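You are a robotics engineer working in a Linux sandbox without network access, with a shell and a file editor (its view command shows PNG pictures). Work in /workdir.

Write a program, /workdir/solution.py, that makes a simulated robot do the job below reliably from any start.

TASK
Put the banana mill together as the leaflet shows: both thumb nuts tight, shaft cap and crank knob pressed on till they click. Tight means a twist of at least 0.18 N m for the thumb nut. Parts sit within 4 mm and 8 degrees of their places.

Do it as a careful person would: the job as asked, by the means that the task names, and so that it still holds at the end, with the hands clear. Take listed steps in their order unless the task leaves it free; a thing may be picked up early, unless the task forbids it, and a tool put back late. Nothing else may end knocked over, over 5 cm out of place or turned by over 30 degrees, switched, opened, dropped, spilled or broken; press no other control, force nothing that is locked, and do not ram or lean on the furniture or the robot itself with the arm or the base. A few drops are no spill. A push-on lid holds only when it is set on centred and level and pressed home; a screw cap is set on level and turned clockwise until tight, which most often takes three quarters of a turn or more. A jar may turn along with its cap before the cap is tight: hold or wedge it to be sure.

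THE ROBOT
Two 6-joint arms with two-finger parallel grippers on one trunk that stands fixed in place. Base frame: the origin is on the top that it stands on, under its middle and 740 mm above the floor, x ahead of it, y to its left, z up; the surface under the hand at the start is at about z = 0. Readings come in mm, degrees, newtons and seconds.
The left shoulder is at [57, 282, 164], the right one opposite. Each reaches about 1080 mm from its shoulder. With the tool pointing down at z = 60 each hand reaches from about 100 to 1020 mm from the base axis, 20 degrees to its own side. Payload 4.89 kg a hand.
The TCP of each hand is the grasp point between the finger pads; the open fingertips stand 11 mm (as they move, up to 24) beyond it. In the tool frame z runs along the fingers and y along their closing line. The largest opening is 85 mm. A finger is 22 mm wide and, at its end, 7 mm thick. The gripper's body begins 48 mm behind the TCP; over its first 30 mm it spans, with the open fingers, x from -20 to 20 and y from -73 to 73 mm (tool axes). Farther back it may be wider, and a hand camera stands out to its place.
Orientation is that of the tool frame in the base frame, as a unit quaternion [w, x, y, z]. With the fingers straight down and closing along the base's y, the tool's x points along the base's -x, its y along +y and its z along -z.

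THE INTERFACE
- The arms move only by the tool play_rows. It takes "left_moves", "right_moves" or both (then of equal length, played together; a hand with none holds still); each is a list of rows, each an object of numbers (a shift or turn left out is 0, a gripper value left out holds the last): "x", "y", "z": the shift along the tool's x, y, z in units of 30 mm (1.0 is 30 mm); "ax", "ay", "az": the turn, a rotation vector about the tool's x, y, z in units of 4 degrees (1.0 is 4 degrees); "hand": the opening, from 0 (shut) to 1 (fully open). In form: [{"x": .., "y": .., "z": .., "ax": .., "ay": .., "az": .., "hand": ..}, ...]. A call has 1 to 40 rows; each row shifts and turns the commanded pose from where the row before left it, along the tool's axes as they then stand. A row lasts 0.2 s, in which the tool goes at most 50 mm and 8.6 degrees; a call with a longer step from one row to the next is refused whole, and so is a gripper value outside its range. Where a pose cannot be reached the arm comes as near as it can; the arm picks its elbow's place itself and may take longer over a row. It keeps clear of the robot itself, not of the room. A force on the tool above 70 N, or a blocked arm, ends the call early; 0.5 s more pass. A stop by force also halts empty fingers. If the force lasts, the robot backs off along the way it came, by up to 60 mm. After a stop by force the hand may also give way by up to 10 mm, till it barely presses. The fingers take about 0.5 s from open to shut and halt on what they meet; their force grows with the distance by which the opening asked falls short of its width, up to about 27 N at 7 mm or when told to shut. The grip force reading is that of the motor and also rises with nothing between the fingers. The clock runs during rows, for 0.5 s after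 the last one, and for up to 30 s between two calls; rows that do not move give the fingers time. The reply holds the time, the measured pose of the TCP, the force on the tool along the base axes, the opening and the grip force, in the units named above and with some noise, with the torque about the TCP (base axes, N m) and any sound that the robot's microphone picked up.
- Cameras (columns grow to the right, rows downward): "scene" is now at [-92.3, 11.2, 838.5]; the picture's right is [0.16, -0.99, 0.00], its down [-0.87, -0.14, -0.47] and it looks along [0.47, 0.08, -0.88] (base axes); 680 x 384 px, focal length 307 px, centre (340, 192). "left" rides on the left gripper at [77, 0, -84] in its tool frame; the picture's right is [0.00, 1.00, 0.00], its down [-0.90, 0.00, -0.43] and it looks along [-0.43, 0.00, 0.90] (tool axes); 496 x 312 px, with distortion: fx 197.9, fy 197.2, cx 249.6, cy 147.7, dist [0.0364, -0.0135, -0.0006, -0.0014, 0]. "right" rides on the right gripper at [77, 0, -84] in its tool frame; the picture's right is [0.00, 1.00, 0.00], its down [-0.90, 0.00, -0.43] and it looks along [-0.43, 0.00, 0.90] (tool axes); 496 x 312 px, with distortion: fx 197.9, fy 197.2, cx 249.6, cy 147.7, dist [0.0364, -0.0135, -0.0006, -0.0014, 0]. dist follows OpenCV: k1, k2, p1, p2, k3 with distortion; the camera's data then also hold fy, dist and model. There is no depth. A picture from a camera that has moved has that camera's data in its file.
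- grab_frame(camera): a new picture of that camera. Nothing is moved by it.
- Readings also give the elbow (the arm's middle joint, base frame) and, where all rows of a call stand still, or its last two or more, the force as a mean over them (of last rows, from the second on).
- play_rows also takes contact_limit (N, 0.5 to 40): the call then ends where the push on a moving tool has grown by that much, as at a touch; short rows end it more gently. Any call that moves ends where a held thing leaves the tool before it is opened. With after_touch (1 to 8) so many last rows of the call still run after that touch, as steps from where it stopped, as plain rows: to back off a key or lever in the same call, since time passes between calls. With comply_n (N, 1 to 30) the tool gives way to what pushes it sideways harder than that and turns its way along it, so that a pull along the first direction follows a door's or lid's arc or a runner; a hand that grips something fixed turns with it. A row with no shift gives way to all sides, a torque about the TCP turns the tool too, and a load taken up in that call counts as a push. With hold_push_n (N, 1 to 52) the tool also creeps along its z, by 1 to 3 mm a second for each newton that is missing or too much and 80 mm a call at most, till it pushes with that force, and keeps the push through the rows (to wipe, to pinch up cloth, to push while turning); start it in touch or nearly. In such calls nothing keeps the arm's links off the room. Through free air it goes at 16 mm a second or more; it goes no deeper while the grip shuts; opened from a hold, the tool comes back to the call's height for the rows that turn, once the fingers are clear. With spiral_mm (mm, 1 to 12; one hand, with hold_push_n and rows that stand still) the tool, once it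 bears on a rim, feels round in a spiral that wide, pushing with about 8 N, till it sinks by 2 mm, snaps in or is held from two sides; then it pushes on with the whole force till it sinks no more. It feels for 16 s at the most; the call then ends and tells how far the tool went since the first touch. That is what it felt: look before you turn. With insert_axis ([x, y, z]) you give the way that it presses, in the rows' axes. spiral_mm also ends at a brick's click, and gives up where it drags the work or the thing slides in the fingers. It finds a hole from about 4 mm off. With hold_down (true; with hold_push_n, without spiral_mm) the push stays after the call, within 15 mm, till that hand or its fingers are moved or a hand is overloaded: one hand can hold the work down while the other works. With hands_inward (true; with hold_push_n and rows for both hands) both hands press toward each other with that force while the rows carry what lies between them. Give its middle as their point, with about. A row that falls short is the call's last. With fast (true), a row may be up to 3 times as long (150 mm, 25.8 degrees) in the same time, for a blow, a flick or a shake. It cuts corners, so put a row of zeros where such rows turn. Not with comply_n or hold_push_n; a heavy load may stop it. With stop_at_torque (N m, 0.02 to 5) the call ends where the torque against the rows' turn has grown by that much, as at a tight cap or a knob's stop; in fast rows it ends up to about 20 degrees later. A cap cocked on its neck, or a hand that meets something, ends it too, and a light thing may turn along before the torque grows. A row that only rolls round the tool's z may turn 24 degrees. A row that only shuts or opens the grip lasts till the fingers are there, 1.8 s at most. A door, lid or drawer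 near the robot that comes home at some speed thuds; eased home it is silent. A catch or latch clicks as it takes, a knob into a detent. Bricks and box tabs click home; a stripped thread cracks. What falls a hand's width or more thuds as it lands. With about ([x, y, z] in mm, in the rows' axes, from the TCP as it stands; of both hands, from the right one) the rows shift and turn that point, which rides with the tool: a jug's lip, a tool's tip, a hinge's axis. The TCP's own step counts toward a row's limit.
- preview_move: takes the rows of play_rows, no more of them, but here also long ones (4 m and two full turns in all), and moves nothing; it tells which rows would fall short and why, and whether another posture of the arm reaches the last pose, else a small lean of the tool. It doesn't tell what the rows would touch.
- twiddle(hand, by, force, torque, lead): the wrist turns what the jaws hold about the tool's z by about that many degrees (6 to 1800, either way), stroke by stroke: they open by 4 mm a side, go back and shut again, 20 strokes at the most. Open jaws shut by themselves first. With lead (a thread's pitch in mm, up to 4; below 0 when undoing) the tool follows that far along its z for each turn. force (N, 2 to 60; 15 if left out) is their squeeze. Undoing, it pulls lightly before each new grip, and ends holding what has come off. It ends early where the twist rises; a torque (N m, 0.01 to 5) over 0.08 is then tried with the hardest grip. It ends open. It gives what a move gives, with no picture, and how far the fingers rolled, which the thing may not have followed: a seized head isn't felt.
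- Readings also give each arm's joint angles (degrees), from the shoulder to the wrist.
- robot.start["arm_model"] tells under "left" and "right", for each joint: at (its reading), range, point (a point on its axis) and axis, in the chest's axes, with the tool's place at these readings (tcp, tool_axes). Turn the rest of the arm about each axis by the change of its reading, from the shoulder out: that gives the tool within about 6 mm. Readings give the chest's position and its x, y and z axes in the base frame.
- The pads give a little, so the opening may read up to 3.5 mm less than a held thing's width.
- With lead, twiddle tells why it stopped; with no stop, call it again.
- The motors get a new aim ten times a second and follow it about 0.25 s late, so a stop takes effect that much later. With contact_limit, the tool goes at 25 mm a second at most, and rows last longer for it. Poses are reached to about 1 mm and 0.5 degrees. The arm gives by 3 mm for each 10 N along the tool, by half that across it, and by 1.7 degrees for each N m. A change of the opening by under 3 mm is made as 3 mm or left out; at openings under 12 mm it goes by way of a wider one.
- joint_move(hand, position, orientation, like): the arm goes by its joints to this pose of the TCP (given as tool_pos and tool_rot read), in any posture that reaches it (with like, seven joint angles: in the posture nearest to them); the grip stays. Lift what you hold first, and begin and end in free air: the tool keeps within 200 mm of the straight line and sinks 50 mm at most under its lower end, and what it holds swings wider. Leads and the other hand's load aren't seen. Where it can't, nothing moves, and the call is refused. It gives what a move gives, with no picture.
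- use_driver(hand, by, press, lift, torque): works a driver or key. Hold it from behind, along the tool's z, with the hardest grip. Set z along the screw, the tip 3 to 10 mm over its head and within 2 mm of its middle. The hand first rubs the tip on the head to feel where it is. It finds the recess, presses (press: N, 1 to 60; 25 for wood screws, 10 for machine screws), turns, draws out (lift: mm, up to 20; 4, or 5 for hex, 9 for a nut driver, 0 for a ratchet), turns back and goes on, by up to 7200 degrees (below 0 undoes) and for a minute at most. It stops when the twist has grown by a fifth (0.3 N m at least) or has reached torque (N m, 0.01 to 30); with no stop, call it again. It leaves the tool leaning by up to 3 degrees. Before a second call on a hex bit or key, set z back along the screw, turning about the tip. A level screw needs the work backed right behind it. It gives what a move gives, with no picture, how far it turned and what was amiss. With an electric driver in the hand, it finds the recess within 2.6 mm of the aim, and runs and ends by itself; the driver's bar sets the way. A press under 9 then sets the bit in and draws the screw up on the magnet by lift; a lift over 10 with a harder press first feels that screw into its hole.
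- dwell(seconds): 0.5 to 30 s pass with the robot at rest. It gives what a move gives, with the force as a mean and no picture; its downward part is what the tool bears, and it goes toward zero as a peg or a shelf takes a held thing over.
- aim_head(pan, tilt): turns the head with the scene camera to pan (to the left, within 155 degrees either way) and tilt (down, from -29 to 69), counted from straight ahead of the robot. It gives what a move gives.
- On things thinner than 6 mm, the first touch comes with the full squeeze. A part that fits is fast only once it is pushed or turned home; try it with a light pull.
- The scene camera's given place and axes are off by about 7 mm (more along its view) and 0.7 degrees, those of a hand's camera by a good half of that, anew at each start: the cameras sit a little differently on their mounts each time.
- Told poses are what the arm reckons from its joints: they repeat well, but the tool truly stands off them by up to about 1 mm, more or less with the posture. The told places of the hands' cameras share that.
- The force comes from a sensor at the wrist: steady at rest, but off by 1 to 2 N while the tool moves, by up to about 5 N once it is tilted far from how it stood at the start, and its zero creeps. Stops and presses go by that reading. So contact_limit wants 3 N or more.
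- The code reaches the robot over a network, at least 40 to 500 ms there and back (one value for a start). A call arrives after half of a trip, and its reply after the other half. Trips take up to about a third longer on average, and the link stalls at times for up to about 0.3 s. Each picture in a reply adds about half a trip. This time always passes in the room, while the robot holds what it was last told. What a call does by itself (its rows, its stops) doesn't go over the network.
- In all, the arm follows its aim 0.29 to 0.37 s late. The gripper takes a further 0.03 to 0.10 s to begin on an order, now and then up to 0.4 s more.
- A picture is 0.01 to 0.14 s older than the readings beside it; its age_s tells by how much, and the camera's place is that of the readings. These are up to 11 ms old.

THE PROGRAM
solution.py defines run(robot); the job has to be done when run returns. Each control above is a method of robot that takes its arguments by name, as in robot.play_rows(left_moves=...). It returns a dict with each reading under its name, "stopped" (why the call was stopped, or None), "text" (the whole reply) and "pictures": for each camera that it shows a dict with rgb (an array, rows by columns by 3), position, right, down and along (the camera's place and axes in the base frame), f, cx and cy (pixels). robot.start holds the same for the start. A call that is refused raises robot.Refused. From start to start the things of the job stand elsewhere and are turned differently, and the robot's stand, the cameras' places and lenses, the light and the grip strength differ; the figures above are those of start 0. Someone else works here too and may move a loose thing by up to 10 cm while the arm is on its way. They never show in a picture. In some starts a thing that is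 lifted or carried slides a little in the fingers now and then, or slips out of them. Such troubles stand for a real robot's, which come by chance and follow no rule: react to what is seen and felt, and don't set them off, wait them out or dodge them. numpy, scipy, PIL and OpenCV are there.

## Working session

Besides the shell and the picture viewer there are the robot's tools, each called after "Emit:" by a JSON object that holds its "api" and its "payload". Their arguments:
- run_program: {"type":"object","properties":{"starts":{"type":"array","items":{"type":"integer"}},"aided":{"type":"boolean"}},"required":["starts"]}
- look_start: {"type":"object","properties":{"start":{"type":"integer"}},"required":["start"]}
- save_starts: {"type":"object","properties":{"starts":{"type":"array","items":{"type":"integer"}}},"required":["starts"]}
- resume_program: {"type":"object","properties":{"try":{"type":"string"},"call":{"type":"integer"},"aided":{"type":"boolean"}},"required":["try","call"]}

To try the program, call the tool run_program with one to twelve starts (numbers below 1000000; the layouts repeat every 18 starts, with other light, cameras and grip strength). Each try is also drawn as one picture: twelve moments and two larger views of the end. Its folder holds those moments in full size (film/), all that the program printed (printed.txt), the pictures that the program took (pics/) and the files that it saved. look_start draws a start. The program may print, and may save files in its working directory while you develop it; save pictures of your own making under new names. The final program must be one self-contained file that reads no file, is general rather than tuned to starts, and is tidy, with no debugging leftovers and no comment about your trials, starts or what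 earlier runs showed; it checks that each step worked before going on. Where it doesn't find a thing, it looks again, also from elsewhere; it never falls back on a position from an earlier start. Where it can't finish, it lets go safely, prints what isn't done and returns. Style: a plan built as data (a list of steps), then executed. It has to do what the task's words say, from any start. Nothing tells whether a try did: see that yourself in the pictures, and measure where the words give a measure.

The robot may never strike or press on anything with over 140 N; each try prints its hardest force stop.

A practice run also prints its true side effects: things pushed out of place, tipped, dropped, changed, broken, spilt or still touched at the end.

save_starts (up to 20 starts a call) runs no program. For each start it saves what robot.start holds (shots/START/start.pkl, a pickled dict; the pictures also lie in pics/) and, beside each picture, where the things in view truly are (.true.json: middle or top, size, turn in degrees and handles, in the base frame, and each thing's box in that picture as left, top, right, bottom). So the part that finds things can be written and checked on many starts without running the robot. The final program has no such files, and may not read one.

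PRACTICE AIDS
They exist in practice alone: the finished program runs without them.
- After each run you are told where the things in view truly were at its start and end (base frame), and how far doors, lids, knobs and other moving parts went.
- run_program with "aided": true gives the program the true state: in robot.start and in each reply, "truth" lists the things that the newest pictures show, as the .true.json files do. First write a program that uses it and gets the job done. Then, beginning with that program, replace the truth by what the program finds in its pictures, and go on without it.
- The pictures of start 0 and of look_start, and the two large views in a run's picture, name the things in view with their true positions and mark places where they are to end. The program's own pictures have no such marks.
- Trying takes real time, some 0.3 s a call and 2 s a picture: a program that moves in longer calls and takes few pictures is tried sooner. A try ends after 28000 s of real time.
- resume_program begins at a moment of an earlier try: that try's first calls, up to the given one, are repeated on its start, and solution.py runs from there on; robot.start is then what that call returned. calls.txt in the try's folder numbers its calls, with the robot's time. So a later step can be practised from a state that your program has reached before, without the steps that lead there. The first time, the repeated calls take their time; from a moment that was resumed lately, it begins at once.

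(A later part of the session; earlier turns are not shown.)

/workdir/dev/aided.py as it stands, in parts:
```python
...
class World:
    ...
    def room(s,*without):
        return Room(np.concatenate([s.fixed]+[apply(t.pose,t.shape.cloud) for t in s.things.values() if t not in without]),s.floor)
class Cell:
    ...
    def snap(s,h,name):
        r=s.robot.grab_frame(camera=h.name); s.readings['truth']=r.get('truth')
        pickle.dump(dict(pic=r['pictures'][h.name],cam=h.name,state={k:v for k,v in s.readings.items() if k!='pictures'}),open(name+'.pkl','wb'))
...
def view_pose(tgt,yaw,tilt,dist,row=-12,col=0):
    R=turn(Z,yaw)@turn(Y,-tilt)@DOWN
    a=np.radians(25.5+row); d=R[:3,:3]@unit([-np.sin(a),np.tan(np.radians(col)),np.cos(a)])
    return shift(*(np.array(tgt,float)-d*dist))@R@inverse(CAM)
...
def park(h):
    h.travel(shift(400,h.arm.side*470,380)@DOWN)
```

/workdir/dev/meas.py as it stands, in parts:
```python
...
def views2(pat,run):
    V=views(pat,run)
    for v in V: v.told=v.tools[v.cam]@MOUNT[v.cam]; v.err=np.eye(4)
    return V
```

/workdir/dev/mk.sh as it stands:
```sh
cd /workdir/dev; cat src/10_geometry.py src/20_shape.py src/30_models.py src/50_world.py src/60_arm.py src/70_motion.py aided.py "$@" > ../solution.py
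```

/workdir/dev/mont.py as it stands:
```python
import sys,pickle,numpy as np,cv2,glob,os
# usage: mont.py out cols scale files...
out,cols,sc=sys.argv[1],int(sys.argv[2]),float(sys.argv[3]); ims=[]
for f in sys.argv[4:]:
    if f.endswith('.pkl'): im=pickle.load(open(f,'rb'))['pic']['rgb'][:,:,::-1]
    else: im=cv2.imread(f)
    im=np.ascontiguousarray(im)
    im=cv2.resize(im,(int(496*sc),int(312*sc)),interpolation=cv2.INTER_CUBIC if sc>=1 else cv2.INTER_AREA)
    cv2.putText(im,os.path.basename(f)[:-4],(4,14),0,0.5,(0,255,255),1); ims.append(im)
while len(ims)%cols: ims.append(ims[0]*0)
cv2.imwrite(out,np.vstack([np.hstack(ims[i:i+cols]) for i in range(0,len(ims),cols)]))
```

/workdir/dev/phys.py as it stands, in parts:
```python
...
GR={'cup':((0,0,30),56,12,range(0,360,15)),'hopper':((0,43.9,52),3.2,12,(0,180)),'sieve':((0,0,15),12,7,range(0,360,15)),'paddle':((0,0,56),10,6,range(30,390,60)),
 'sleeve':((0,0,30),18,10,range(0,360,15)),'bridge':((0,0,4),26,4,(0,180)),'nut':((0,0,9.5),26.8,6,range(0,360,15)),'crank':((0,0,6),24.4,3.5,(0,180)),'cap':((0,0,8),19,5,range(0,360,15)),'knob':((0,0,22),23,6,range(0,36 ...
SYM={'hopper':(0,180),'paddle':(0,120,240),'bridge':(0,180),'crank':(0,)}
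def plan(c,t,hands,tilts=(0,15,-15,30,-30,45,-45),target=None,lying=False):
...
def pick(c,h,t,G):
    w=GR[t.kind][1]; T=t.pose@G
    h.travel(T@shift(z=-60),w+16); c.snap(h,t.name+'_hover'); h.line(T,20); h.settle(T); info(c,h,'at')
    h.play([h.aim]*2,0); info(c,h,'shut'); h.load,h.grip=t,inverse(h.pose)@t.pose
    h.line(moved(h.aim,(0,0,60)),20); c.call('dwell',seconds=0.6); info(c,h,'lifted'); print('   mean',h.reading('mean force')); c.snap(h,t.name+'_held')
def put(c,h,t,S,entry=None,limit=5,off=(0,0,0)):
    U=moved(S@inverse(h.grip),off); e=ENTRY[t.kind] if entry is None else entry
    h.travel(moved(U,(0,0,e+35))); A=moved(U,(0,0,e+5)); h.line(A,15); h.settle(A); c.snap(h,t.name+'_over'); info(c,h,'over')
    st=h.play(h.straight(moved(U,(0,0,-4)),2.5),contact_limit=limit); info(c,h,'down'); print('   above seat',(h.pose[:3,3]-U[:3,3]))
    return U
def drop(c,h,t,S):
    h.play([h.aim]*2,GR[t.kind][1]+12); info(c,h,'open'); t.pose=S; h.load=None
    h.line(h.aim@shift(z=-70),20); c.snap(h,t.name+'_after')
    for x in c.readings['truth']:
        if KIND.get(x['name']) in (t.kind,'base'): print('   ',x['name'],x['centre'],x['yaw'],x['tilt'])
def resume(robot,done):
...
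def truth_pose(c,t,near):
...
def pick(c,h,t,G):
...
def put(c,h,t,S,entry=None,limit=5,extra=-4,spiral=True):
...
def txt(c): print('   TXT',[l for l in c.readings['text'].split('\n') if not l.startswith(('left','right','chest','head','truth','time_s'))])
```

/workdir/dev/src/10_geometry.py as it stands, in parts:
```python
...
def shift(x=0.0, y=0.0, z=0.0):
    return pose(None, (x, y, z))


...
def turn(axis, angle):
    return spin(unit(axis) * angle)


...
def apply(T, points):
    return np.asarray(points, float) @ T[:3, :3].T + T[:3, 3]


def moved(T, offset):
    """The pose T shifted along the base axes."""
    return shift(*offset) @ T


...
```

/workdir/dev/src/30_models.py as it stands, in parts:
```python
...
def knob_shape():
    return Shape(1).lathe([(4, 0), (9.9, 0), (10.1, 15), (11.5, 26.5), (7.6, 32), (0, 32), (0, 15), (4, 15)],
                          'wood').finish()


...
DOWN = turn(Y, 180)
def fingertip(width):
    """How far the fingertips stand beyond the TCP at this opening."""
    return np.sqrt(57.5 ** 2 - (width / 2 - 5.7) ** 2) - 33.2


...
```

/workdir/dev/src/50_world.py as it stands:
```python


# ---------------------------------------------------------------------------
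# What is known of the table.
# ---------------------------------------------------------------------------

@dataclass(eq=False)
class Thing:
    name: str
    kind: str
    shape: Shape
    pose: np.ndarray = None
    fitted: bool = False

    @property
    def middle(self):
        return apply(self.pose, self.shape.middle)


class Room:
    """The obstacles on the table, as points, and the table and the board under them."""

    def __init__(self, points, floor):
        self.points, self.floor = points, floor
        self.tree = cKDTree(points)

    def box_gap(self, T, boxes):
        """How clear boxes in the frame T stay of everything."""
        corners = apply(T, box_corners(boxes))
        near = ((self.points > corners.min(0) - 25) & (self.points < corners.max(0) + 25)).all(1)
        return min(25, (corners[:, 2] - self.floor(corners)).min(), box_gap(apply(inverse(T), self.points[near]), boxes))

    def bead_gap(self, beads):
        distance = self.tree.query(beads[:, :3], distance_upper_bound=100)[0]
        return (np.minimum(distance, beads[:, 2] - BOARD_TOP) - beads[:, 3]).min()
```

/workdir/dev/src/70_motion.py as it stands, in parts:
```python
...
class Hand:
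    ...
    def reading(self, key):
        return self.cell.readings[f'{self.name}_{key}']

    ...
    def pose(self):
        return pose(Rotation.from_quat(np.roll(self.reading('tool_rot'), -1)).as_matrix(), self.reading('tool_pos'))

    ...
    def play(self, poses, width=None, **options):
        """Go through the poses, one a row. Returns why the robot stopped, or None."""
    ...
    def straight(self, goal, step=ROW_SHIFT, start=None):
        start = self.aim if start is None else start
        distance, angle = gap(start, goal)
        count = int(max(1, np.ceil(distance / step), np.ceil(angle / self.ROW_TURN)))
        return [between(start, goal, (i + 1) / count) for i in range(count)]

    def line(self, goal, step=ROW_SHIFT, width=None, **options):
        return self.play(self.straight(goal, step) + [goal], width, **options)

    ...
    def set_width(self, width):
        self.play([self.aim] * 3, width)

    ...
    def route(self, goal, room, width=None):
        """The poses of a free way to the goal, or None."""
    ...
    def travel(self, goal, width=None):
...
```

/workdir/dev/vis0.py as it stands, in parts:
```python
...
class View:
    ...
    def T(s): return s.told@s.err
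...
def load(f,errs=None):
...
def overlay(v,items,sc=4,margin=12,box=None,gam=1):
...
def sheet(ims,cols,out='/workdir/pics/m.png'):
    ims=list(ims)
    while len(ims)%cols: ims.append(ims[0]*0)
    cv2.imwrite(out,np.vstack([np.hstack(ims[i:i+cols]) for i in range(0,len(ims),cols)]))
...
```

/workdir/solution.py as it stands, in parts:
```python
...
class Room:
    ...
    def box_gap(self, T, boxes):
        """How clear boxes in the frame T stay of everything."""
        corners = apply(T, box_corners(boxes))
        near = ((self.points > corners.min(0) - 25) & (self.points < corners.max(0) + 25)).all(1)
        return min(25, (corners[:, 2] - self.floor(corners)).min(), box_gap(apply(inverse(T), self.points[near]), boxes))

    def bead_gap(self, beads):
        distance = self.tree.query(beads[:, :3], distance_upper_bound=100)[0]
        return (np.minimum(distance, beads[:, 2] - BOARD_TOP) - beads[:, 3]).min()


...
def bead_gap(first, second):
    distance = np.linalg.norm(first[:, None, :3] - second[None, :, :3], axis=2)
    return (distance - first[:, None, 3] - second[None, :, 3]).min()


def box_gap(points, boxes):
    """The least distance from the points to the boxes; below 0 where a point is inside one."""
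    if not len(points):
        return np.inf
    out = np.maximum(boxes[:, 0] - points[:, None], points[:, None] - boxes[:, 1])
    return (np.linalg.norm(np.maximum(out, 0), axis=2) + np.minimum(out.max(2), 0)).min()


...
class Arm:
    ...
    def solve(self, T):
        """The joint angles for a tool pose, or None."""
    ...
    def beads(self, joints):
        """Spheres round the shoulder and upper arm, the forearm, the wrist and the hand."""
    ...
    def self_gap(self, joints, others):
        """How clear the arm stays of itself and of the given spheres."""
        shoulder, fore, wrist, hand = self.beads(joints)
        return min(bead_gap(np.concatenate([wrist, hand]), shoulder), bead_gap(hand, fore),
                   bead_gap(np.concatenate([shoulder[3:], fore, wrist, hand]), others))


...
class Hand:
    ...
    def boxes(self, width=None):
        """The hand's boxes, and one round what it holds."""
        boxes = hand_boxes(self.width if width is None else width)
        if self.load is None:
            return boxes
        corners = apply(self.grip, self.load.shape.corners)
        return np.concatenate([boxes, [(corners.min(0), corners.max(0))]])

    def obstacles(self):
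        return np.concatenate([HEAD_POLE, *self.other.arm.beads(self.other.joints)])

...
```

Emit:
{"api": "resume_program", "payload": {"try": "008_start0", "call": 131, "aided": true}}

```text
start 0: the program ran to its end; ended at 415 s after 44 calls; force stops 1, the hardest at 86 N; side effects: none; picture: runs/009_start0/film.png
truly, at the start (base frame, mm): yellow catch cup middle [175.0, 304.0, 20.0], turned 131.0 degrees; mill hopper middle [443.0, 382.0, 48.0], turned -109.0 degrees; sieve plate middle [292.0, 480.0, 28.0], turned 73.0 degrees; masher paddle middle [492.0, 14.0, 53.0], turned -93.0 degrees; spacer sleeve middle [522.0, -147.0, 38.0], turned 131.0 degrees; spacer sleeve middle [410.0, -200.0, 38.0], turned -175.0 degrees; bridge bar middle [260.0, 120.0, 30.0], turned -90.0 degrees; mill crank middle [195.0, 77.0, 12.0], turned -84.0 degrees; thumb nut middle [386.0, -259.0, 24.0], turned -164.0 degrees; thumb nut middle [363.0, -212.0, 24.0], turned -112.0 degrees; shaft cap middle [497.0, 80.0, 24.0], turned -16.0 degrees; crank knob middle [315.0, -10.0, 27.0], turned 113.0 degrees; mill leaflet middle [647.0, 120.0, 133.0], turned -90.0 degrees; mill base middle [375.0, 120.0, 93.0], turned -90.0 degrees; green prep board middle [375.0, 120.0, 15.0], turned -90.0 degrees
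truly, at the end (base frame, mm): yellow catch cup middle [366.0, 120.0, 52.0], turned 142.0 degrees; mill hopper middle [453.0, 117.0, 48.0], turned 110.0 degrees; masher paddle middle [302.0, 131.0, 35.0], turned -87.0 degrees; spacer sleeve middle [372.0, 187.0, 123.0], turned 131.0 degrees; spacer sleeve middle [526.0, 31.0, 24.0], turned -88.0 degrees; bridge bar middle [259.0, 120.0, 30.0], turned -90.0 degrees; mill crank middle [195.0, 77.0, 12.0], turned -84.0 degrees; thumb nut middle [372.0, 188.0, 163.0], turned 90.0 degrees; thumb nut middle [483.0, 20.0, 30.0], turned -94.0 degrees; shaft cap middle [497.0, 80.0, 24.0], turned -16.0 degrees; crank knob middle [319.0, -8.0, 27.0], turned 36.0 degrees; mill base middle [365.0, 120.0, 93.0], turned -96.0 degrees; green prep board middle [375.0, 120.0, 15.0], turned -90.0 degrees; mill leaflet middle [647.0, 120.0, 133.0], turned -90.0 degrees
at 86 N', 'fingers rolled: 900.0', 'strokes: 6']
  tw t 329.1 p [373.3 187.9 191.4] F [ 0.2  0.6 -1.2] M [-0.14, 0.03, 0.0] w 39.3 0.1 []
{'stopped': None, 'time_s': 329.1, 'stops so far': '1, the hardest at 86 N', 'fingers rolled': 900.0, 'strokes': 6}
   truth [373.0, 187.0, 165.0] 91.0 0
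  stopped: the twist at the wrist rose to the torque asked for
   TXT ['stops so far: 1, the hardest at 86 N', 'fingers rolled: 361.0', 'strokes: 5', 'stopped: the twist at the wrist rose to the torque asked for']
  tw t 373.2 p [373.3 187.9 189.8] F [ 0.7 -0.2 -0.9] M [-0.01, 0.1, 0.01] w 39.6 0.1 []
{'stopped': 'the twist at the wrist rose to the torque asked for', 'time_s': 373.2, 'stops so far': '1, the hardest at 86 N', 'fingers rolled': 361.0, 'strokes': 5}
   truth [373.0, 188.0, 163.0] 90.0 0
  open t 374.4 p [373.3 187.9 189.8] F [ 0.6 -0.1 -0.9] M [-0.01, 0.1, 0.01] w 39.6 0.1 []
    thumb nut [373.0, 188.0, 163.0] 90.0 0
    thumb nut [363.0, -212.0, 24.0] -112.0 0
    mill base [366.0, 120.0, 93.0] -96.0 0
nut2 ('right', array([  0. , 120. ,  15. ,   4.1,   9.5]))
     err [-0.4  0.2 -0.4] [ 0.2  0.  -0.3]
  at t 381.3 p [ 363.4 -212.2   44.3] F [ 0.4  0.2 -0.5] M [-0.07, 0.07, 0.03] w 39.6 0.1 []
  shut t 382.6 p [ 363.3 -212.2   44.2] F [ 0.2  0.1 -0.5] M [-0.05, 0.01, 0.02] w 26.8 26.7 []
   truth [375.0, 51.0, 185.0] -75.0 0
   slid [ 0.1  0.  -0.7] [0.1 0.  0. ]
     err [-0.1 -0.1  0. ] [ 0.1 -0.1 -0. ]
  over t 389.4 p [375.5  51.6 201.6] F [ 0.7  0.1 -0.7] M [-0.05, 0.12, 0.01] w 26.8 27.0 []
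  stopped: stopped in row 5 (right hand): the force on the tool changed by as much as was asked; the commanded pose now lies on the row's line, as far along as the tool got
  down t 391.1 p [375.5  51.3 194. ] F [0.9 0.2 0.4] M [-0.03, 0.13, 0.02] w 26.8 26.8 []
   above seat [ 0.1 -0.2 10.4]
   truth [375.0, 51.0, 173.0] -75.0 0
  stopped: the grip shut on nothing
   TXT ['stops so far: 1, the hardest at 86 N', 'fingers rolled: 150.0', 'strokes: 2', 'stopped: the grip shut on nothing']
  tw t 411.6 p [372.6  51.  195.8] F [ 1.  -0.3 -0.6] M [0.01, 0.15, 0.01] w 0.0 15.9 []
{'stopped': 'the grip shut on nothing', 'time_s': 411.6, 'stops so far': '1, the hardest at 86 N', 'fingers rolled': 150.0, 'strokes': 2}
   truth [372.0, 188.0, 163.0] 90.0 0
  open t 413.2 p [372.6  50.9 195.7] F [ 0.7 -0.7 -0.8] M [0.06, 0.11, 0.0] w 38.7 0.1 []
    thumb nut [372.0, 188.0, 163.0] 90.0 0
    thumb nut [483.0, 20.0, 30.0] -94.0 90
    mill base [365.0, 120.0, 93.0] -96.0 0
```

```bash
cd /workdir; grep -v "stopped in row.*changed by" runs/009_start0/printed.txt | cut -c1-600; tail -3 runs/009_start0/calls.txt
```

```text
nut ('right', array([  0. ,   0. , 135. ,   3.5,  10.1]))
     err [-0.6 -0.9 -0. ] [-0.1  0.2 -0.3]
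     err [0.3 0.5 0.1] [-0.  -0.3  0.3]
     err [-0.8  0.4 -0. ] [-0.1  0.2 -0.2]
  at t 190.7 p [ 387.2 -259.1   43.3] F [ 0.1 -0.2 -0.5] M [0.0, 0.02, 0.02] w 40.8 0.0 []
  shut t 192.0 p [ 387.  -257.7   43.4] F [ 0.9  0.1 -0.2] M [-0.01, 0.13, 0.01] w 26.0 27.2 []
   truth [373.0, 188.0, 185.0] -119.0 0
   slid [-0.8  1.   0.1] [0.1 0.4 0. ]
     err [ 0.8 -0.3  0.6] [-0.2  0.4 -0.1]
     err [-0.3 -0.6 -0.4] [ 0.3 -0.  -0.1]
     err [-0.5  0.4 -0.1] [-0.1 -0.1 -0.1]
  over t 202.1 p [375.2 188.2 201.5] F [ 0.6  0.5 -1.1] M [-0.08, 0.08, 0.0] w 26.0 26.9 []
  down t 203.7 p [374.3 188.  195.4] F [-0.7  0.2 -1.3] M [-0.04, -0.01, 0.01] w 26.0 27.0 []
   above seat [-0.4 -0.6 12. ]
   truth [374.0, 187.0, 176.0] -119.0 0
   TXT ['stops so far: 1, the hardest at 86 N', 'fingers rolled: 1050.0', 'strokes: 7']
  tw t 267.3 p [373.1 187.1 193.7] F [ 0.2  0.  -0.8] M [-0.03, 0.01, 0.0] w 40.4 0.0 []
{'stopped': None, 'time_s': 267.3, 'stops so far': '1, the hardest at 86 N', 'fingers rolled': 1050.0, 'strokes': 7}
   truth [373.0, 187.0, 168.0] -90.0 0
   TXT ['stops so far: 1, the hardest at 86 N', 'fingers rolled: 900.0', 'strokes: 6']
  tw t 329.1 p [373.3 187.9 191.4] F [ 0.2  0.6 -1.2] M [-0.14, 0.03, 0.0] w 39.3 0.1 []
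{'stopped': None, 'time_s': 329.1, 'stops so far': '1, the hardest at 86 N', 'fingers rolled': 900.0, 'strokes': 6}
   truth [373.0, 187.0, 165.0] 91.0 0
  stopped: the twist at the wrist rose to the torque asked for
   TXT ['stops so far: 1, the hardest at 86 N', 'fingers rolled: 361.0', 'strokes: 5', 'stopped: the twist at the wrist rose to the torque asked for']
  tw t 373.2 p [373.3 187.9 189.8] F [ 0.7 -0.2 -0.9] M [-0.01, 0.1, 0.01] w 39.6 0.1 []
{'stopped': 'the twist at the wrist rose to the torque asked for', 'time_s': 373.2, 'stops so far': '1, the hardest at 86 N', 'fingers rolled': 361.0, 'strokes': 5}
   truth [373.0, 188.0, 163.0] 90.0 0
  open t 374.4 p [373.3 187.9 189.8] F [ 0.6 -0.1 -0.9] M [-0.01, 0.1, 0.01] w 39.6 0.1 []
    thumb nut [373.0, 188.0, 163.0] 90.0 0
    thumb nut [363.0, -212.0, 24.0] -112.0 0
    mill base [366.0, 120.0, 93.0] -96.0 0
nut2 ('right', array([  0. , 120. ,  15. ,   4.1,   9.5]))
     err [-0.4  0.2 -0.4] [ 0.2  0.  -0.3]
  at t 381.3 p [ 363.4 -212.2   44.3] F [ 0.4  0.2 -0.5] M [-0.07, 0.07, 0.03] w 39.6 0.1 []
  shut t 382.6 p [ 363.3 -212.2   44.2] F [ 0.2  0.1 -0.5] M [-0.05, 0.01, 0.02] w 26.8 26.7 []
   truth [375.0, 51.0, 185.0] -75.0 0
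   slid [ 0.1  0.  -0.7] [0.1 0.  0. ]
     err [-0.1 -0.1  0. ] [ 0.1 -0.1 -0. ]
  over t 389.4 p [375.5  51.6 201.6] F [ 0.7  0.1 -0.7] M [-0.05, 0.12, 0.01] w 26.8 27.0 []
  down t 391.1 p [375.5  51.3 194. ] F [0.9 0.2 0.4] M [-0.03, 0.13, 0.02] w 26.8 26.8 []
   above seat [ 0.1 -0.2 10.4]
   truth [375.0, 51.0, 173.0] -75.0 0
  stopped: the grip shut on nothing
   TXT ['stops so far: 1, the hardest at 86 N', 'fingers rolled: 150.0', 'strokes: 2', 'stopped: the grip shut on nothing']
  tw t 411.6 p [372.6  51.  195.8] F [ 1.  -0.3 -0.6] M [0.01, 0.15, 0.01] w 0.0 15.9 []
{'stopped': 'the grip shut on nothing', 'time_s': 411.6, 'stops so far': '1, the hardest at 86 N', 'fingers rolled': 150.0, 'strokes': 2}
   truth [372.0, 188.0, 163.0] 90.0 0
  open t 413.2 p [372.6  50.9 195.7] F [ 0.7 -0.7 -0.8] M [0.06, 0.11, 0.0] w 38.7 0.1 []
    thumb nut [372.0, 188.0, 163.0] 90.0 0
    thumb nut [483.0, 20.0, 30.0] -94.0 90
    mill base [365.0, 120.0, 93.0] -96.0 0
173 413.2 s play_rows
174 414.9 s play_rows
175 414.9 s grab_frame
```

View /workdir/runs/009_start0/film.png

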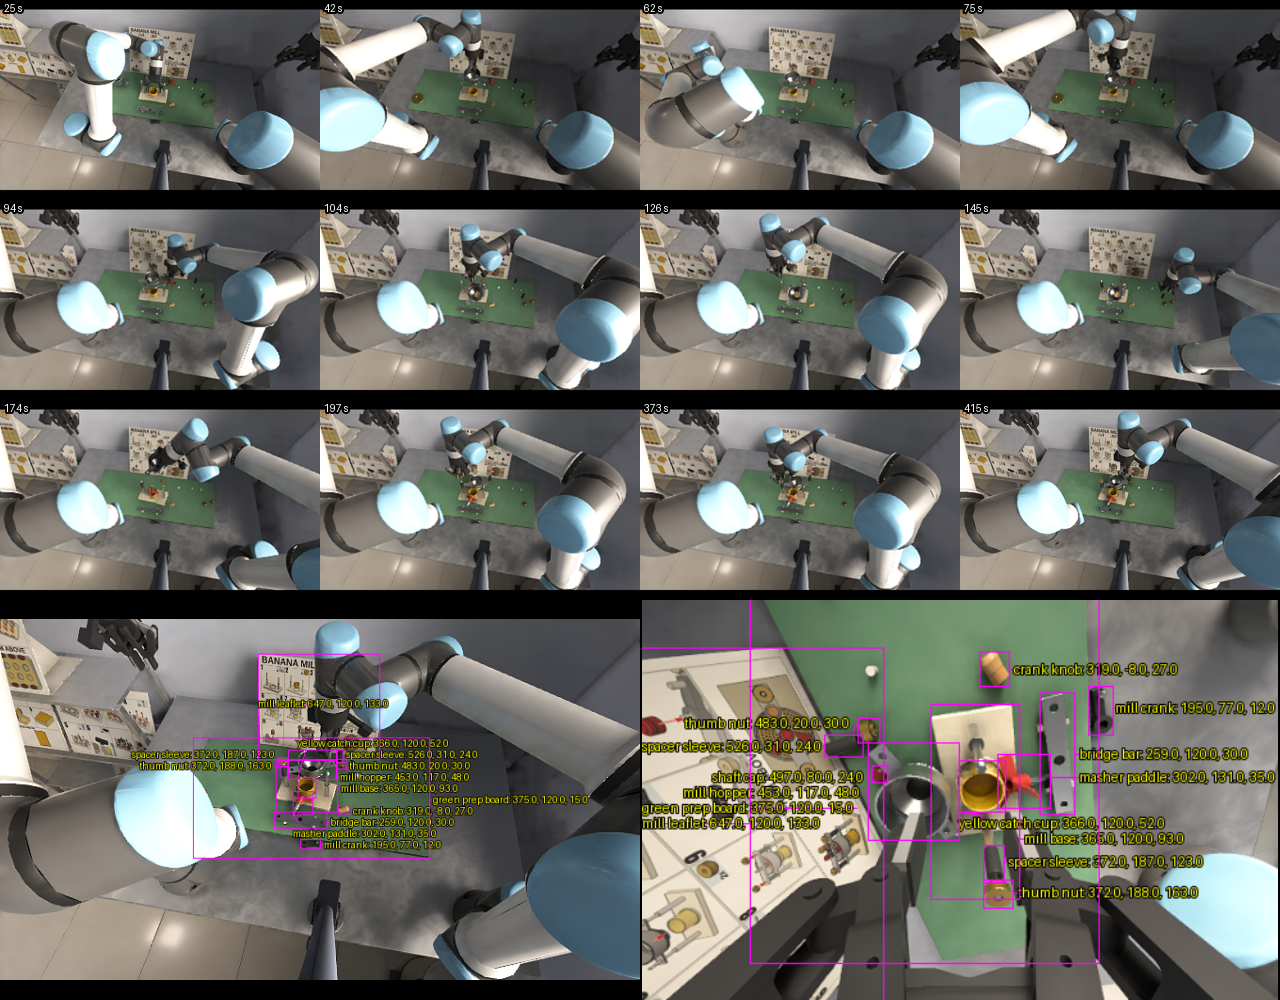

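```bash
cd /workdir; paste runs/008_start0/calls.txt runs/009_start0/calls.txt | sed -n '15,70p;125,135p' | cut -c1-120; ls runs/009_start0 runs/009_start0/film
```

```text
15 22.2 s grab_frame	15 22.2 s grab_frame
16 24.1 s play_rows	16 24.1 s play_rows
17 25.3 s play_rows	17 25.3 s play_rows
18 27.0 s play_rows	18 27.0 s play_rows
19 30.2 s play_rows	19 30.2 s play_rows
20 30.3 s grab_frame	20 30.3 s grab_frame
21 31.8 s play_rows	21 31.8 s play_rows
22 32.9 s play_rows	22 32.9 s play_rows
23 34.2 s play_rows	23 34.2 s play_rows
24 36.1 s play_rows	24 36.1 s play_rows
25 36.1 s grab_frame	25 36.1 s grab_frame
26 42.3 s play_rows	26 42.3 s play_rows
27 43.6 s play_rows	27 43.6 s play_rows
28 43.6 s grab_frame	28 43.6 s grab_frame
29 44.8 s play_rows	29 44.8 s play_rows
30 45.9 s play_rows	30 45.9 s play_rows
31 46.9 s play_rows	31 46.9 s play_rows
32 47.0 s grab_frame	32 47.0 s grab_frame
33 52.9 s play_rows	33 48.6 s play_rows
34 54.4 s play_rows	34 50.1 s play_rows
35 56.1 s play_rows	35 51.8 s play_rows
36 56.2 s grab_frame	36 51.8 s grab_frame
37 60.9 s play_rows	37 56.5 s play_rows
38 60.9 s grab_frame	38 56.5 s grab_frame
39 62.5 s play_rows	39 58.1 s play_rows
40 63.5 s play_rows	40 59.2 s play_rows
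41 64.6 s play_rows	41 60.2 s play_rows
42 65.9 s play_rows	42 61.5 s play_rows
43 67.6 s play_rows	43 63.2 s play_rows
44 67.7 s grab_frame	44 63.3 s grab_frame
45 69.2 s play_rows	45 64.8 s play_rows
46 70.3 s play_rows	46 65.9 s play_rows
47 70.4 s grab_frame	47 66.0 s grab_frame
48 71.9 s play_rows	48 67.5 s play_rows
49 73.2 s play_rows	49 68.8 s play_rows
50 74.9 s play_rows	50 70.5 s play_rows
51 74.9 s grab_frame	51 70.5 s grab_frame
52 79.3 s play_rows	52 74.9 s play_rows
53 80.6 s play_rows	53 76.2 s play_rows
54 80.6 s grab_frame	54 76.2 s grab_frame
55 81.8 s play_rows	55 77.4 s play_rows
56 81.8 s grab_frame	56 77.4 s grab_frame
57 85.7 s play_rows	57 81.1 s play_rows
58 87.0 s play_rows	58 82.4 s play_rows
59 88.7 s play_rows	59 84.1 s play_rows
60 88.7 s grab_frame	60 84.2 s grab_frame
61 92.1 s play_rows	61 87.5 s play_rows
62 96.7 s play_rows	62 92.2 s play_rows
63 96.8 s grab_frame	63 92.2 s grab_frame
64 98.3 s play_rows	64 93.8 s play_rows
65 99.4 s play_rows	65 94.8 s play_rows
66 100.5 s play_rows	66 95.9 s play_rows
67 101.8 s play_rows	67 97.2 s play_rows
68 103.5 s play_rows	68 98.9 s play_rows
69 103.5 s grab_frame	69 99.0 s grab_frame
70 106.3 s play_rows	70 101.7 s play_rows
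125 182.3 s play_rows	125 175.6 s play_rows
126 182.4 s grab_frame	126 175.6 s grab_frame
127 183.5 s play_rows	127 176.7 s play_rows
128 183.5 s grab_frame	128 176.8 s grab_frame
129 186.8 s play_rows	129 180.3 s play_rows
130 188.1 s play_rows	130 181.6 s play_rows
131 189.8 s play_rows	131 183.3 s play_rows
132 189.8 s grab_frame	132 186.9 s play_rows
	133 187.0 s grab_frame
	134 188.5 s play_rows
	135 189.6 s play_rows
runs/009_start0:
calls.txt
film
film.png
nut2_after.pkl
nut2_held.pkl
nut2_hover.pkl
nut2_over.pkl
nut2_over2.pkl
nut2_set.pkl
nut2_tw0.pkl
nut_after.pkl
nut_held.pkl
nut_hover.pkl
nut_over.pkl
nut_over2.pkl
nut_set.pkl
nut_tw0.pkl
nut_tw1.pkl
nut_tw2.pkl
pics
printed.txt
solution.py

runs/009_start0/film:
00_25s.png
01_42s.png
02_62s.png
03_75s.png
04_94s.png
05_104s.png
06_126s.png
07_145s.png
08_174s.png
09_197s.png
10_373s.png
11_415s.png
```

```bash
cd /workdir/dev; cat > e8.py <<'EOF'
def press(c,h,t,S,top,yaw=0):
    h.set_width(0); P=apply(S,(0,0,top)); T=shift(*P)@turn(Z,yaw)@DOWN@shift(z=-fingertip(0))
    h.travel(moved(T,(0,0,25))); c.snap(h,t.name+'_pre')
    h.play(h.straight(moved(T,(0,0,-3)),3),contact_limit=4); print('touch',h.pose[2,3]-T[2,3]); txt(c)
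    for f in (8,15,25,35,50):
        h.play([h.aim]*5,hold_push_n=f); print(f,h.pose[2,3]-T[2,3],h.reading('force')); txt(c)
        if 'click' in c.readings['text']: break
    h.line(moved(T,(0,0,60))); c.snap(h,t.name+'_pressed'); truth_pose(c,t,S)
def run(robot):
    c,th,L,R=resume(robot,[])
    park(L)
    t=th['cap']; S=th['paddle'].pose@shift(z=65); h,G,S=plan(c,t,[R],target=S,tilts=(0,)); pick(c,h,t,G); put(c,h,t,S,limit=4,spiral=False); txt(c); drop(c,h,t,S); press(c,h,t,S,16)
    t=th['knob']; t.pose=shift(309.7,5.1,25.9)@turn(Z,-67)@turn(Y,86.5)
    c.snap(R,'x'); h.travel(view_pose((317,-9,27),0,0,170)); c.snap(h,'knob_look'); print([x for x in c.readings['truth'] if 'knob' in x['name']])
    x=[x for x in c.readings['truth'] if 'knob' in x['name']][0]
    if abs(x['centre'][0]-315)>1.5: t.pose=shift(*x['centre'])@turn(Z,x['yaw']+KNOBYAW)@turn(Y,86.5)@shift(z=-16)
    S=th['crank'].pose@shift(40,0,8); h,G,S=plan(c,t,[R],target=S,tilts=(45,-45),lying=True); pick(c,h,t,G); put(c,h,t,S,limit=4,spiral=False); txt(c); drop(c,h,t,S); press(c,h,t,S,32)
KNOBYAW=180
EOF
cat > t1.py <<'EOF'
exec(open('meas.py').read())
s=knob_shape(); ims=[]
import json
for run,pat in (('007_start0','cup_over'),('008_start0','sieve_after'),('008_start0','sleeve2_after'),('006_start0','cal_r10'),('007_start0','cup_after')):
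    v,=views2(pat,run); print([(x['centre'],x['yaw'],x['tilt']) for x in v.state['truth'] if 'knob' in x['name']])
    ims.append(overlay(v,[(s,shift(309.7,5.1,25.9)@turn(Z,-67)@turn(Y,86.5))],300,margin=20))
sheet(ims,5)
EOF
python3 t1.py
```

```text
[([315.0, -10.0, 27.0], 113.0, 87)]
[([319.0, -8.0, 27.0], 36.0, 85)]
[([319.0, -8.0, 27.0], 36.0, 85)]
[([315.0, -10.0, 27.0], 113.0, 87)]
[([319.0, -8.0, 27.0], 36.0, 85)]
```

View /workdir/pics/m.png

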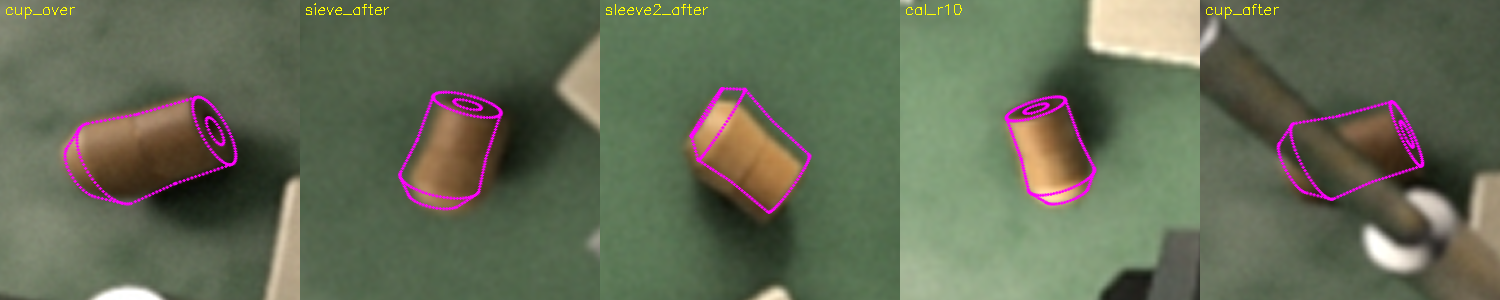

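```bash
cd /workdir/dev; python3 - <<'EOF'
s=open('e8.py').read()
a=s.index("    t=th['cap']"); b=s.index("    t=th['knob']")
capl=s[a:b]
s=s[:a]+'''    t=th['knob']
    S=th['crank'].pose@shift(40,0,8); h,G,S=plan(c,t,[R],target=S,tilts=(45,-45),lying=True); pick(c,h,t,G); put(c,h,t,S,limit=4,spiral=False); txt(c); drop(c,h,t,S); press(c,h,t,S,32)
'''+capl
open('e8.py','w').write(s)
EOF
sed -i 's/for n,p,y in ((.hopper./for n,p,y in (("hopper"/' phys.py; sh mk.sh phys.py e8.py; cat > t2.py <<'EOF'
exec(open('/workdir/solution.py').read())
class Rb: start=pickle.load(open('/workdir/shots/0/start.pkl','rb'))
c,th,L,R=resume(Rb,[])
for h in (L,):
    j=h.arm.solve(shift(400,h.arm.side*470,380)@DOWN); c.readings[h.name+'_joint angles']=np.insert(j,2,0)
t=th['knob'];S=th['crank'].pose@shift(40,0,8); plan(c,t,[R],target=S,tilts=(45,-45),lying=True)
t=th['cap']; S=th['paddle'].pose@shift(z=65); h,G,S=plan(c,t,[R],target=S,tilts=(0,))
EOF
python3 t2.py
```

```text
knob NoneTraceback (most recent call last):
  File "/workdir/dev/t2.py", line 6, in <module>
    t=th['knob'];S=th['crank'].pose@shift(40,0,8); plan(c,t,[R],target=S,tilts=(45,-45),lying=True)
                                                   ~~~~^^^^^^^^^^^^^^^^^^^^^^^^^^^^^^^^^^^^^^^^^^^^
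  File "<string>", line 712, in plan
TypeError: 'NoneType' object is not subscriptable
```

```bash
cd /workdir/dev; sed -i "s/'knob':((0,0,22),23,6,/'knob':((0,0,21),23,2,/" phys.py; sh mk.sh phys.py e8.py; python3 t2.py
```

```text
knob ('right', array([-45. ,   0. , 135. ,   2.4,  10.8]))
cap ('right', array([ 0. , 30. , 90. ,  3. , 11.7]))
```

Emit:
{"api": "run_program", "payload": {"starts": [0], "aided": true}}

```text
start 0: the program crashed; ended at 26 s after 17 calls; force stops 0; side effects: none; picture: runs/010_start0/film.png
truly, at the start (base frame, mm): yellow catch cup middle [175.0, 304.0, 20.0], turned 131.0 degrees; mill hopper middle [443.0, 382.0, 48.0], turned -109.0 degrees; sieve plate middle [292.0, 480.0, 28.0], turned 73.0 degrees; masher paddle middle [492.0, 14.0, 53.0], turned -93.0 degrees; spacer sleeve middle [522.0, -147.0, 38.0], turned 131.0 degrees; spacer sleeve middle [410.0, -200.0, 38.0], turned -175.0 degrees; bridge bar middle [260.0, 120.0, 30.0], turned -90.0 degrees; mill crank middle [195.0, 77.0, 12.0], turned -84.0 degrees; thumb nut middle [386.0, -259.0, 24.0], turned -164.0 degrees; thumb nut middle [363.0, -212.0, 24.0], turned -112.0 degrees; shaft cap middle [497.0, 80.0, 24.0], turned -16.0 degrees; crank knob middle [315.0, -10.0, 27.0], turned 113.0 degrees; mill leaflet middle [647.0, 120.0, 133.0], turned -90.0 degrees; mill base middle [375.0, 120.0, 93.0], turned -90.0 degrees; green prep board middle [375.0, 120.0, 15.0], turned -90.0 degrees
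truly, at the end (base frame, mm): yellow catch cup middle [175.0, 304.0, 20.0], turned 131.0 degrees; mill hopper middle [443.0, 382.0, 48.0], turned -109.0 degrees; sieve plate middle [292.0, 480.0, 28.0], turned 73.0 degrees; masher paddle middle [492.0, 14.0, 53.0], turned -93.0 degrees; spacer sleeve middle [522.0, -147.0, 38.0], turned 131.0 degrees; spacer sleeve middle [410.0, -200.0, 38.0], turned -175.0 degrees; bridge bar middle [260.0, 120.0, 30.0], turned -90.0 degrees; mill crank middle [195.0, 77.0, 12.0], turned -84.0 degrees; thumb nut middle [386.0, -259.0, 24.0], turned -164.0 degrees; thumb nut middle [363.0, -212.0, 24.0], turned -112.0 degrees; shaft cap middle [497.0, 80.0, 24.0], turned -16.0 degrees; crank knob middle [197.0, 55.0, 27.0], turned -127.0 degrees; mill base middle [375.0, 120.0, 93.0], turned -90.0 degrees; green prep board middle [375.0, 120.0, 15.0], turned -90.0 degrees
knob ('right', array([-45. ,   0. , 135. ,   2.4,  10.8]))
     err [-0.  -0.4 -0. ] [ 0.   0.4 -0.1]
  at t 7.1 p [323.6 -27.2  43.7] F [1.2 0.8 0.2] M [-0.15, 0.1, 0.14] w 37.2 0.0 []
  shut t 8.4 p [323.7 -27.3  43.7] F [1.6 1.2 0.4] M [-0.2, 0.13, 0.18] w 22.4 26.4 []
   truth [197.0, 55.0, 47.0] -127.0 1
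   slid [-0.4  0.4 -0.8] [0. 0. 0.]
     err [0.1 0.1 0.2] [-0.1  0.1  0.2]
  over t 19.2 p [187.6  43.4  64.1] F [1.  0.8 0.7] M [-0.15, 0.11, -0.01] w 22.4 26.7 []
  stopped: stopped in row 8 (right hand): the force on the tool changed by as much as was asked; the commanded pose now lies on the row's line, as far along as the tool got
  down t 21.4 p [187.5  43.2  48.2] F [0.8 1.2 1.7] M [-0.14, 0.09, -0.05] w 22.4 26.7 []
   above seat [-0.2 -0.3  3.9]
   TXT ["stopped in row 8 (right hand): the force on the tool changed by as much as was asked; the commanded pose now lies on the row's line, as far along as the tool got"]
  open t 22.7 p [187.5  43.2  48.2] F [0.9 1.4 0.6] M [-0.19, 0.1, -0.05] w 34.8 0.2 []
    crank knob [197.0, 55.0, 27.0] -127.0 0
    mill base [375.0, 120.0, 93.0] -90.0 0
Traceback (most recent call last):
  File "solution.py", line 789, in run
    S=th['crank'].pose@shift(40,0,8); h,G,S=plan(c,t,[R],target=S,tilts=(45,-45),lying=True); pick(c,h,t,G); put(c,h,t,S,limit=4,spiral=False); txt(c); drop(c,h,t,S); press(c,h,t,S,32)
                                                                                                                                                                       ~~~~~^^^^^^^^^^^^
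  File "solution.py", line 779, in press
    h.travel(moved(T,(0,0,25))); c.snap(h,t.name+'_pre')
    ~~~~~~~~^^^^^^^^^^^^^^^^^^^
  File "solution.py", line 622, in travel
    raise Trouble(f'the {self.name} hand has no free way')
<run_path>.Trouble: the right hand has no free way
```

```bash
cd /workdir; grep -v "stopped in row.*changed by" runs/010_start0/printed.txt | cut -c1-400; python3 dev/mont.py pics/m.png 3 1.1 runs/010_start0/{knob_hover,knob_held,knob_over2,knob_after,knob_pre,knob_pressed,cap_over2,cap_after,cap_pressed}.pkl
```

```text
knob ('right', array([-45. ,   0. , 135. ,   2.4,  10.8]))
     err [-0.  -0.4 -0. ] [ 0.   0.4 -0.1]
  at t 7.1 p [323.6 -27.2  43.7] F [1.2 0.8 0.2] M [-0.15, 0.1, 0.14] w 37.2 0.0 []
  shut t 8.4 p [323.7 -27.3  43.7] F [1.6 1.2 0.4] M [-0.2, 0.13, 0.18] w 22.4 26.4 []
   truth [197.0, 55.0, 47.0] -127.0 1
   slid [-0.4  0.4 -0.8] [0. 0. 0.]
     err [0.1 0.1 0.2] [-0.1  0.1  0.2]
  over t 19.2 p [187.6  43.4  64.1] F [1.  0.8 0.7] M [-0.15, 0.11, -0.01] w 22.4 26.7 []
  down t 21.4 p [187.5  43.2  48.2] F [0.8 1.2 1.7] M [-0.14, 0.09, -0.05] w 22.4 26.7 []
   above seat [-0.2 -0.3  3.9]
  open t 22.7 p [187.5  43.2  48.2] F [0.9 1.4 0.6] M [-0.19, 0.1, -0.05] w 34.8 0.2 []
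    crank knob [197.0, 55.0, 27.0] -127.0 0
    mill base [375.0, 120.0, 93.0] -90.0 0
Traceback (most recent call last):
  File "solution.py", line 789, in run
    S=th['crank'].pose@shift(40,0,8); h,G,S=plan(c,t,[R],target=S,tilts=(45,-45),lying=True); pick(c,h,t,G); put(c,h,t,S,limit=4,spiral=False); txt(c); drop(c,h,t,S); press(c,h,t,S,32)
                                                                                                                                                                       ~~~~~^^^^^^^^^^^^
  File "solution.py", line 779, in press
    h.travel(moved(T,(0,0,25))); c.snap(h,t.name+'_pre')
    ~~~~~~~~^^^^^^^^^^^^^^^^^^^
  File "solution.py", line 622, in travel
    raise Trouble(f'the {self.name} hand has no free way')
<run_path>.Trouble: the right hand has no free wayTraceback (most recent call last):
  File "/workdir/dev/mont.py", line 5, in <module>
    if f.endswith('.pkl'): im=pickle.load(open(f,'rb'))['pic']['rgb'][:,:,::-1]
                                          ~~~~^^^^^^^^
FileNotFoundError: [Errno 2] No such file or directory: 'runs/010_start0/knob_pre.pkl'
```

View /workdir/pics/m.png

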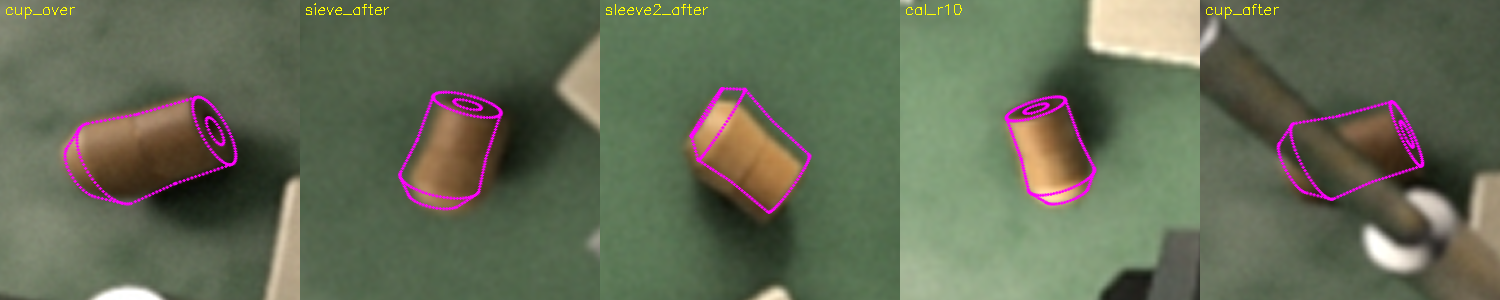

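```bash
cd /workdir/dev; python3 - <<'EOF'
s=open('e8.py').read()
s=s.replace("T=shift(*P)@turn(Z,yaw)@DOWN@shift(z=-fingertip(0))\n","room=c.world.room()\n    for yaw in (0,45,-45,90,-90,135,-135,180):\n        T=shift(*P)@turn(Z,yaw)@DOWN@shift(z=-fingertip(0))\n        if h.route(moved(T,(0,0,25)),room): break\n")
a=s.index("    park(L)"); b=s.index("    t=th['cap']")
s=s[:a]+"    t=th['knob']; S=t.pose=th['crank'].pose@shift(40,0,8); press(c,R,t,S,32)\n"+s[b:]
open('e8.py','w').write(s)
EOF
sh mk.sh phys.py e8.py
```

```text
(no output)
```

Emit:
{"api": "resume_program", "payload": {"try": "010_start0", "call": 16, "aided": true}}

```text
start 0: the program crashed; ended at 26 s after 1 calls; force stops 0; side effects: none; picture: runs/011_start0/film.png
truly, at the start (base frame, mm): yellow catch cup middle [175.0, 304.0, 20.0], turned 131.0 degrees; mill hopper middle [443.0, 382.0, 48.0], turned -109.0 degrees; sieve plate middle [292.0, 480.0, 28.0], turned 73.0 degrees; masher paddle middle [492.0, 14.0, 53.0], turned -93.0 degrees; spacer sleeve middle [522.0, -147.0, 38.0], turned 131.0 degrees; spacer sleeve middle [410.0, -200.0, 38.0], turned -175.0 degrees; bridge bar middle [260.0, 120.0, 30.0], turned -90.0 degrees; mill crank middle [195.0, 77.0, 12.0], turned -84.0 degrees; thumb nut middle [386.0, -259.0, 24.0], turned -164.0 degrees; thumb nut middle [363.0, -212.0, 24.0], turned -112.0 degrees; shaft cap middle [497.0, 80.0, 24.0], turned -16.0 degrees; crank knob middle [315.0, -10.0, 27.0], turned 113.0 degrees; mill leaflet middle [647.0, 120.0, 133.0], turned -90.0 degrees; mill base middle [375.0, 120.0, 93.0], turned -90.0 degrees; green prep board middle [375.0, 120.0, 15.0], turned -90.0 degrees
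truly, at the end (base frame, mm): yellow catch cup middle [175.0, 304.0, 20.0], turned 131.0 degrees; mill hopper middle [443.0, 382.0, 48.0], turned -109.0 degrees; sieve plate middle [292.0, 480.0, 28.0], turned 73.0 degrees; masher paddle middle [492.0, 14.0, 53.0], turned -93.0 degrees; spacer sleeve middle [522.0, -147.0, 38.0], turned 131.0 degrees; spacer sleeve middle [410.0, -200.0, 38.0], turned -175.0 degrees; bridge bar middle [260.0, 120.0, 30.0], turned -90.0 degrees; mill crank middle [195.0, 77.0, 12.0], turned -84.0 degrees; thumb nut middle [386.0, -259.0, 24.0], turned -164.0 degrees; thumb nut middle [363.0, -212.0, 24.0], turned -112.0 degrees; shaft cap middle [497.0, 80.0, 24.0], turned -16.0 degrees; crank knob middle [197.0, 55.0, 27.0], turned -127.0 degrees; mill base middle [375.0, 120.0, 93.0], turned -90.0 degrees; green prep board middle [375.0, 120.0, 15.0], turned -90.0 degrees
Traceback (most recent call last):
  File "solution.py", line 790, in run
    t=th['knob']; S=t.pose=th['crank'].pose@shift(40,0,8); press(c,R,t,S,32)
                                                           ~~~~~^^^^^^^^^^^^
  File "solution.py", line 782, in press
    h.travel(moved(T,(0,0,25))); c.snap(h,t.name+'_pre')
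    ~~~~~~~~^^^^^^^^^^^^^^^^^^^
  File "solution.py", line 622, in travel
    raise Trouble(f'the {self.name} hand has no free way')
<run_path>.Trouble: the right hand has no free way
```

```bash
cd /workdir; grep -v "stopped in row.*changed by" runs/011_start0/printed.txt | cut -c1-400; python3 dev/mont.py pics/m.png 3 1.1 runs/010_start0/{knob_hover,knob_held,knob_over2,knob_after}.pkl runs/011_start0/{knob_pre,knob_pressed,cap_over2,cap_after,cap_pressed}.pkl
```

```text
Traceback (most recent call last):
  File "solution.py", line 790, in run
    t=th['knob']; S=t.pose=th['crank'].pose@shift(40,0,8); press(c,R,t,S,32)
                                                           ~~~~~^^^^^^^^^^^^
  File "solution.py", line 782, in press
    h.travel(moved(T,(0,0,25))); c.snap(h,t.name+'_pre')
    ~~~~~~~~^^^^^^^^^^^^^^^^^^^
  File "solution.py", line 622, in travel
    raise Trouble(f'the {self.name} hand has no free way')
<run_path>.Trouble: the right hand has no free wayTraceback (most recent call last):
  File "/workdir/dev/mont.py", line 5, in <module>
    if f.endswith('.pkl'): im=pickle.load(open(f,'rb'))['pic']['rgb'][:,:,::-1]
                                          ~~~~^^^^^^^^
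FileNotFoundError: [Errno 2] No such file or directory: 'runs/011_start0/knob_pre.pkl'
```

```bash
cd /workdir/dev; cat > t2.py <<'EOF'
exec(open('/workdir/solution.py').read())
class Rb: start=pickle.load(open('/workdir/shots/0/start.pkl','rb'))
c,th,L,R=resume(Rb,[])
c.readings.update(pickle.load(open('/workdir/runs/010_start0/knob_after.pkl','rb'))['state']); R.aim=R.pose; L.aim=L.pose
h=R; t=th['knob']; S=t.pose=th['crank'].pose@shift(40,0,8); room=c.world.room(); P=apply(S,(0,0,32))
print(h.joints,h.arm.self_gap(h.joints,h.obstacles()),h.pose[:3,3],room.bead_gap(np.concatenate(h.arm.beads(h.joints)[1:3])))
for yaw in (0,45,-45,90,-90,135,-135,180):
    T=moved(shift(*P)@turn(Z,yaw)@DOWN@shift(z=-fingertip(0)),(0,0,25)); j=h.arm.solve(T)
    print(yaw,j,j is not None and (h.arm.self_gap(j,h.obstacles()),room.bead_gap(np.concatenate(h.arm.beads(j)[1:3])),room.box_gap(T,h.boxes())),h.route(T,room) is not None)
EOF
python3 t2.py
```

```text
[ 64.5  12.9 153.7 211.2  99.2   9.1] 23.433077381006314 [157.    4.3  97.3] 122.00013430685169
0 [ 58.2  10.3 119.6 129.9  90.   58.2] (np.float64(62.8530361957736), np.float64(191.99687013042092), 25) False
45 [ 58.2  10.3 119.6 129.9  90.   13.2] (np.float64(62.85303619577357), np.float64(191.99687013042103), 25) False
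-45 [ 58.2  10.3 119.6 129.9  90.  103.2] (np.float64(62.8530361957736), np.float64(191.99687013042092), 25) False
90 [ 58.2  10.3 119.6 129.9  90.  -31.8] (np.float64(62.8530361957736), np.float64(191.99687013042092), 25) False
-90 [ 58.2  10.3 119.6 129.9  90.  148.2] (np.float64(62.8530361957736), np.float64(191.99687013042092), 25) False
135 [ 58.2  10.3 119.6 129.9  90.  -76.8] (np.float64(62.8530361957736), np.float64(191.99687013042092), 25) False
-135 [  58.2   10.3  119.6  129.9   90.  -166.8] (np.float64(62.8530361957736), np.float64(191.99687013042114), 25) False
180 [  58.2   10.3  119.6  129.9   90.  -121.8] (np.float64(62.8530361957736), np.float64(191.99687013042114), 25) False
```

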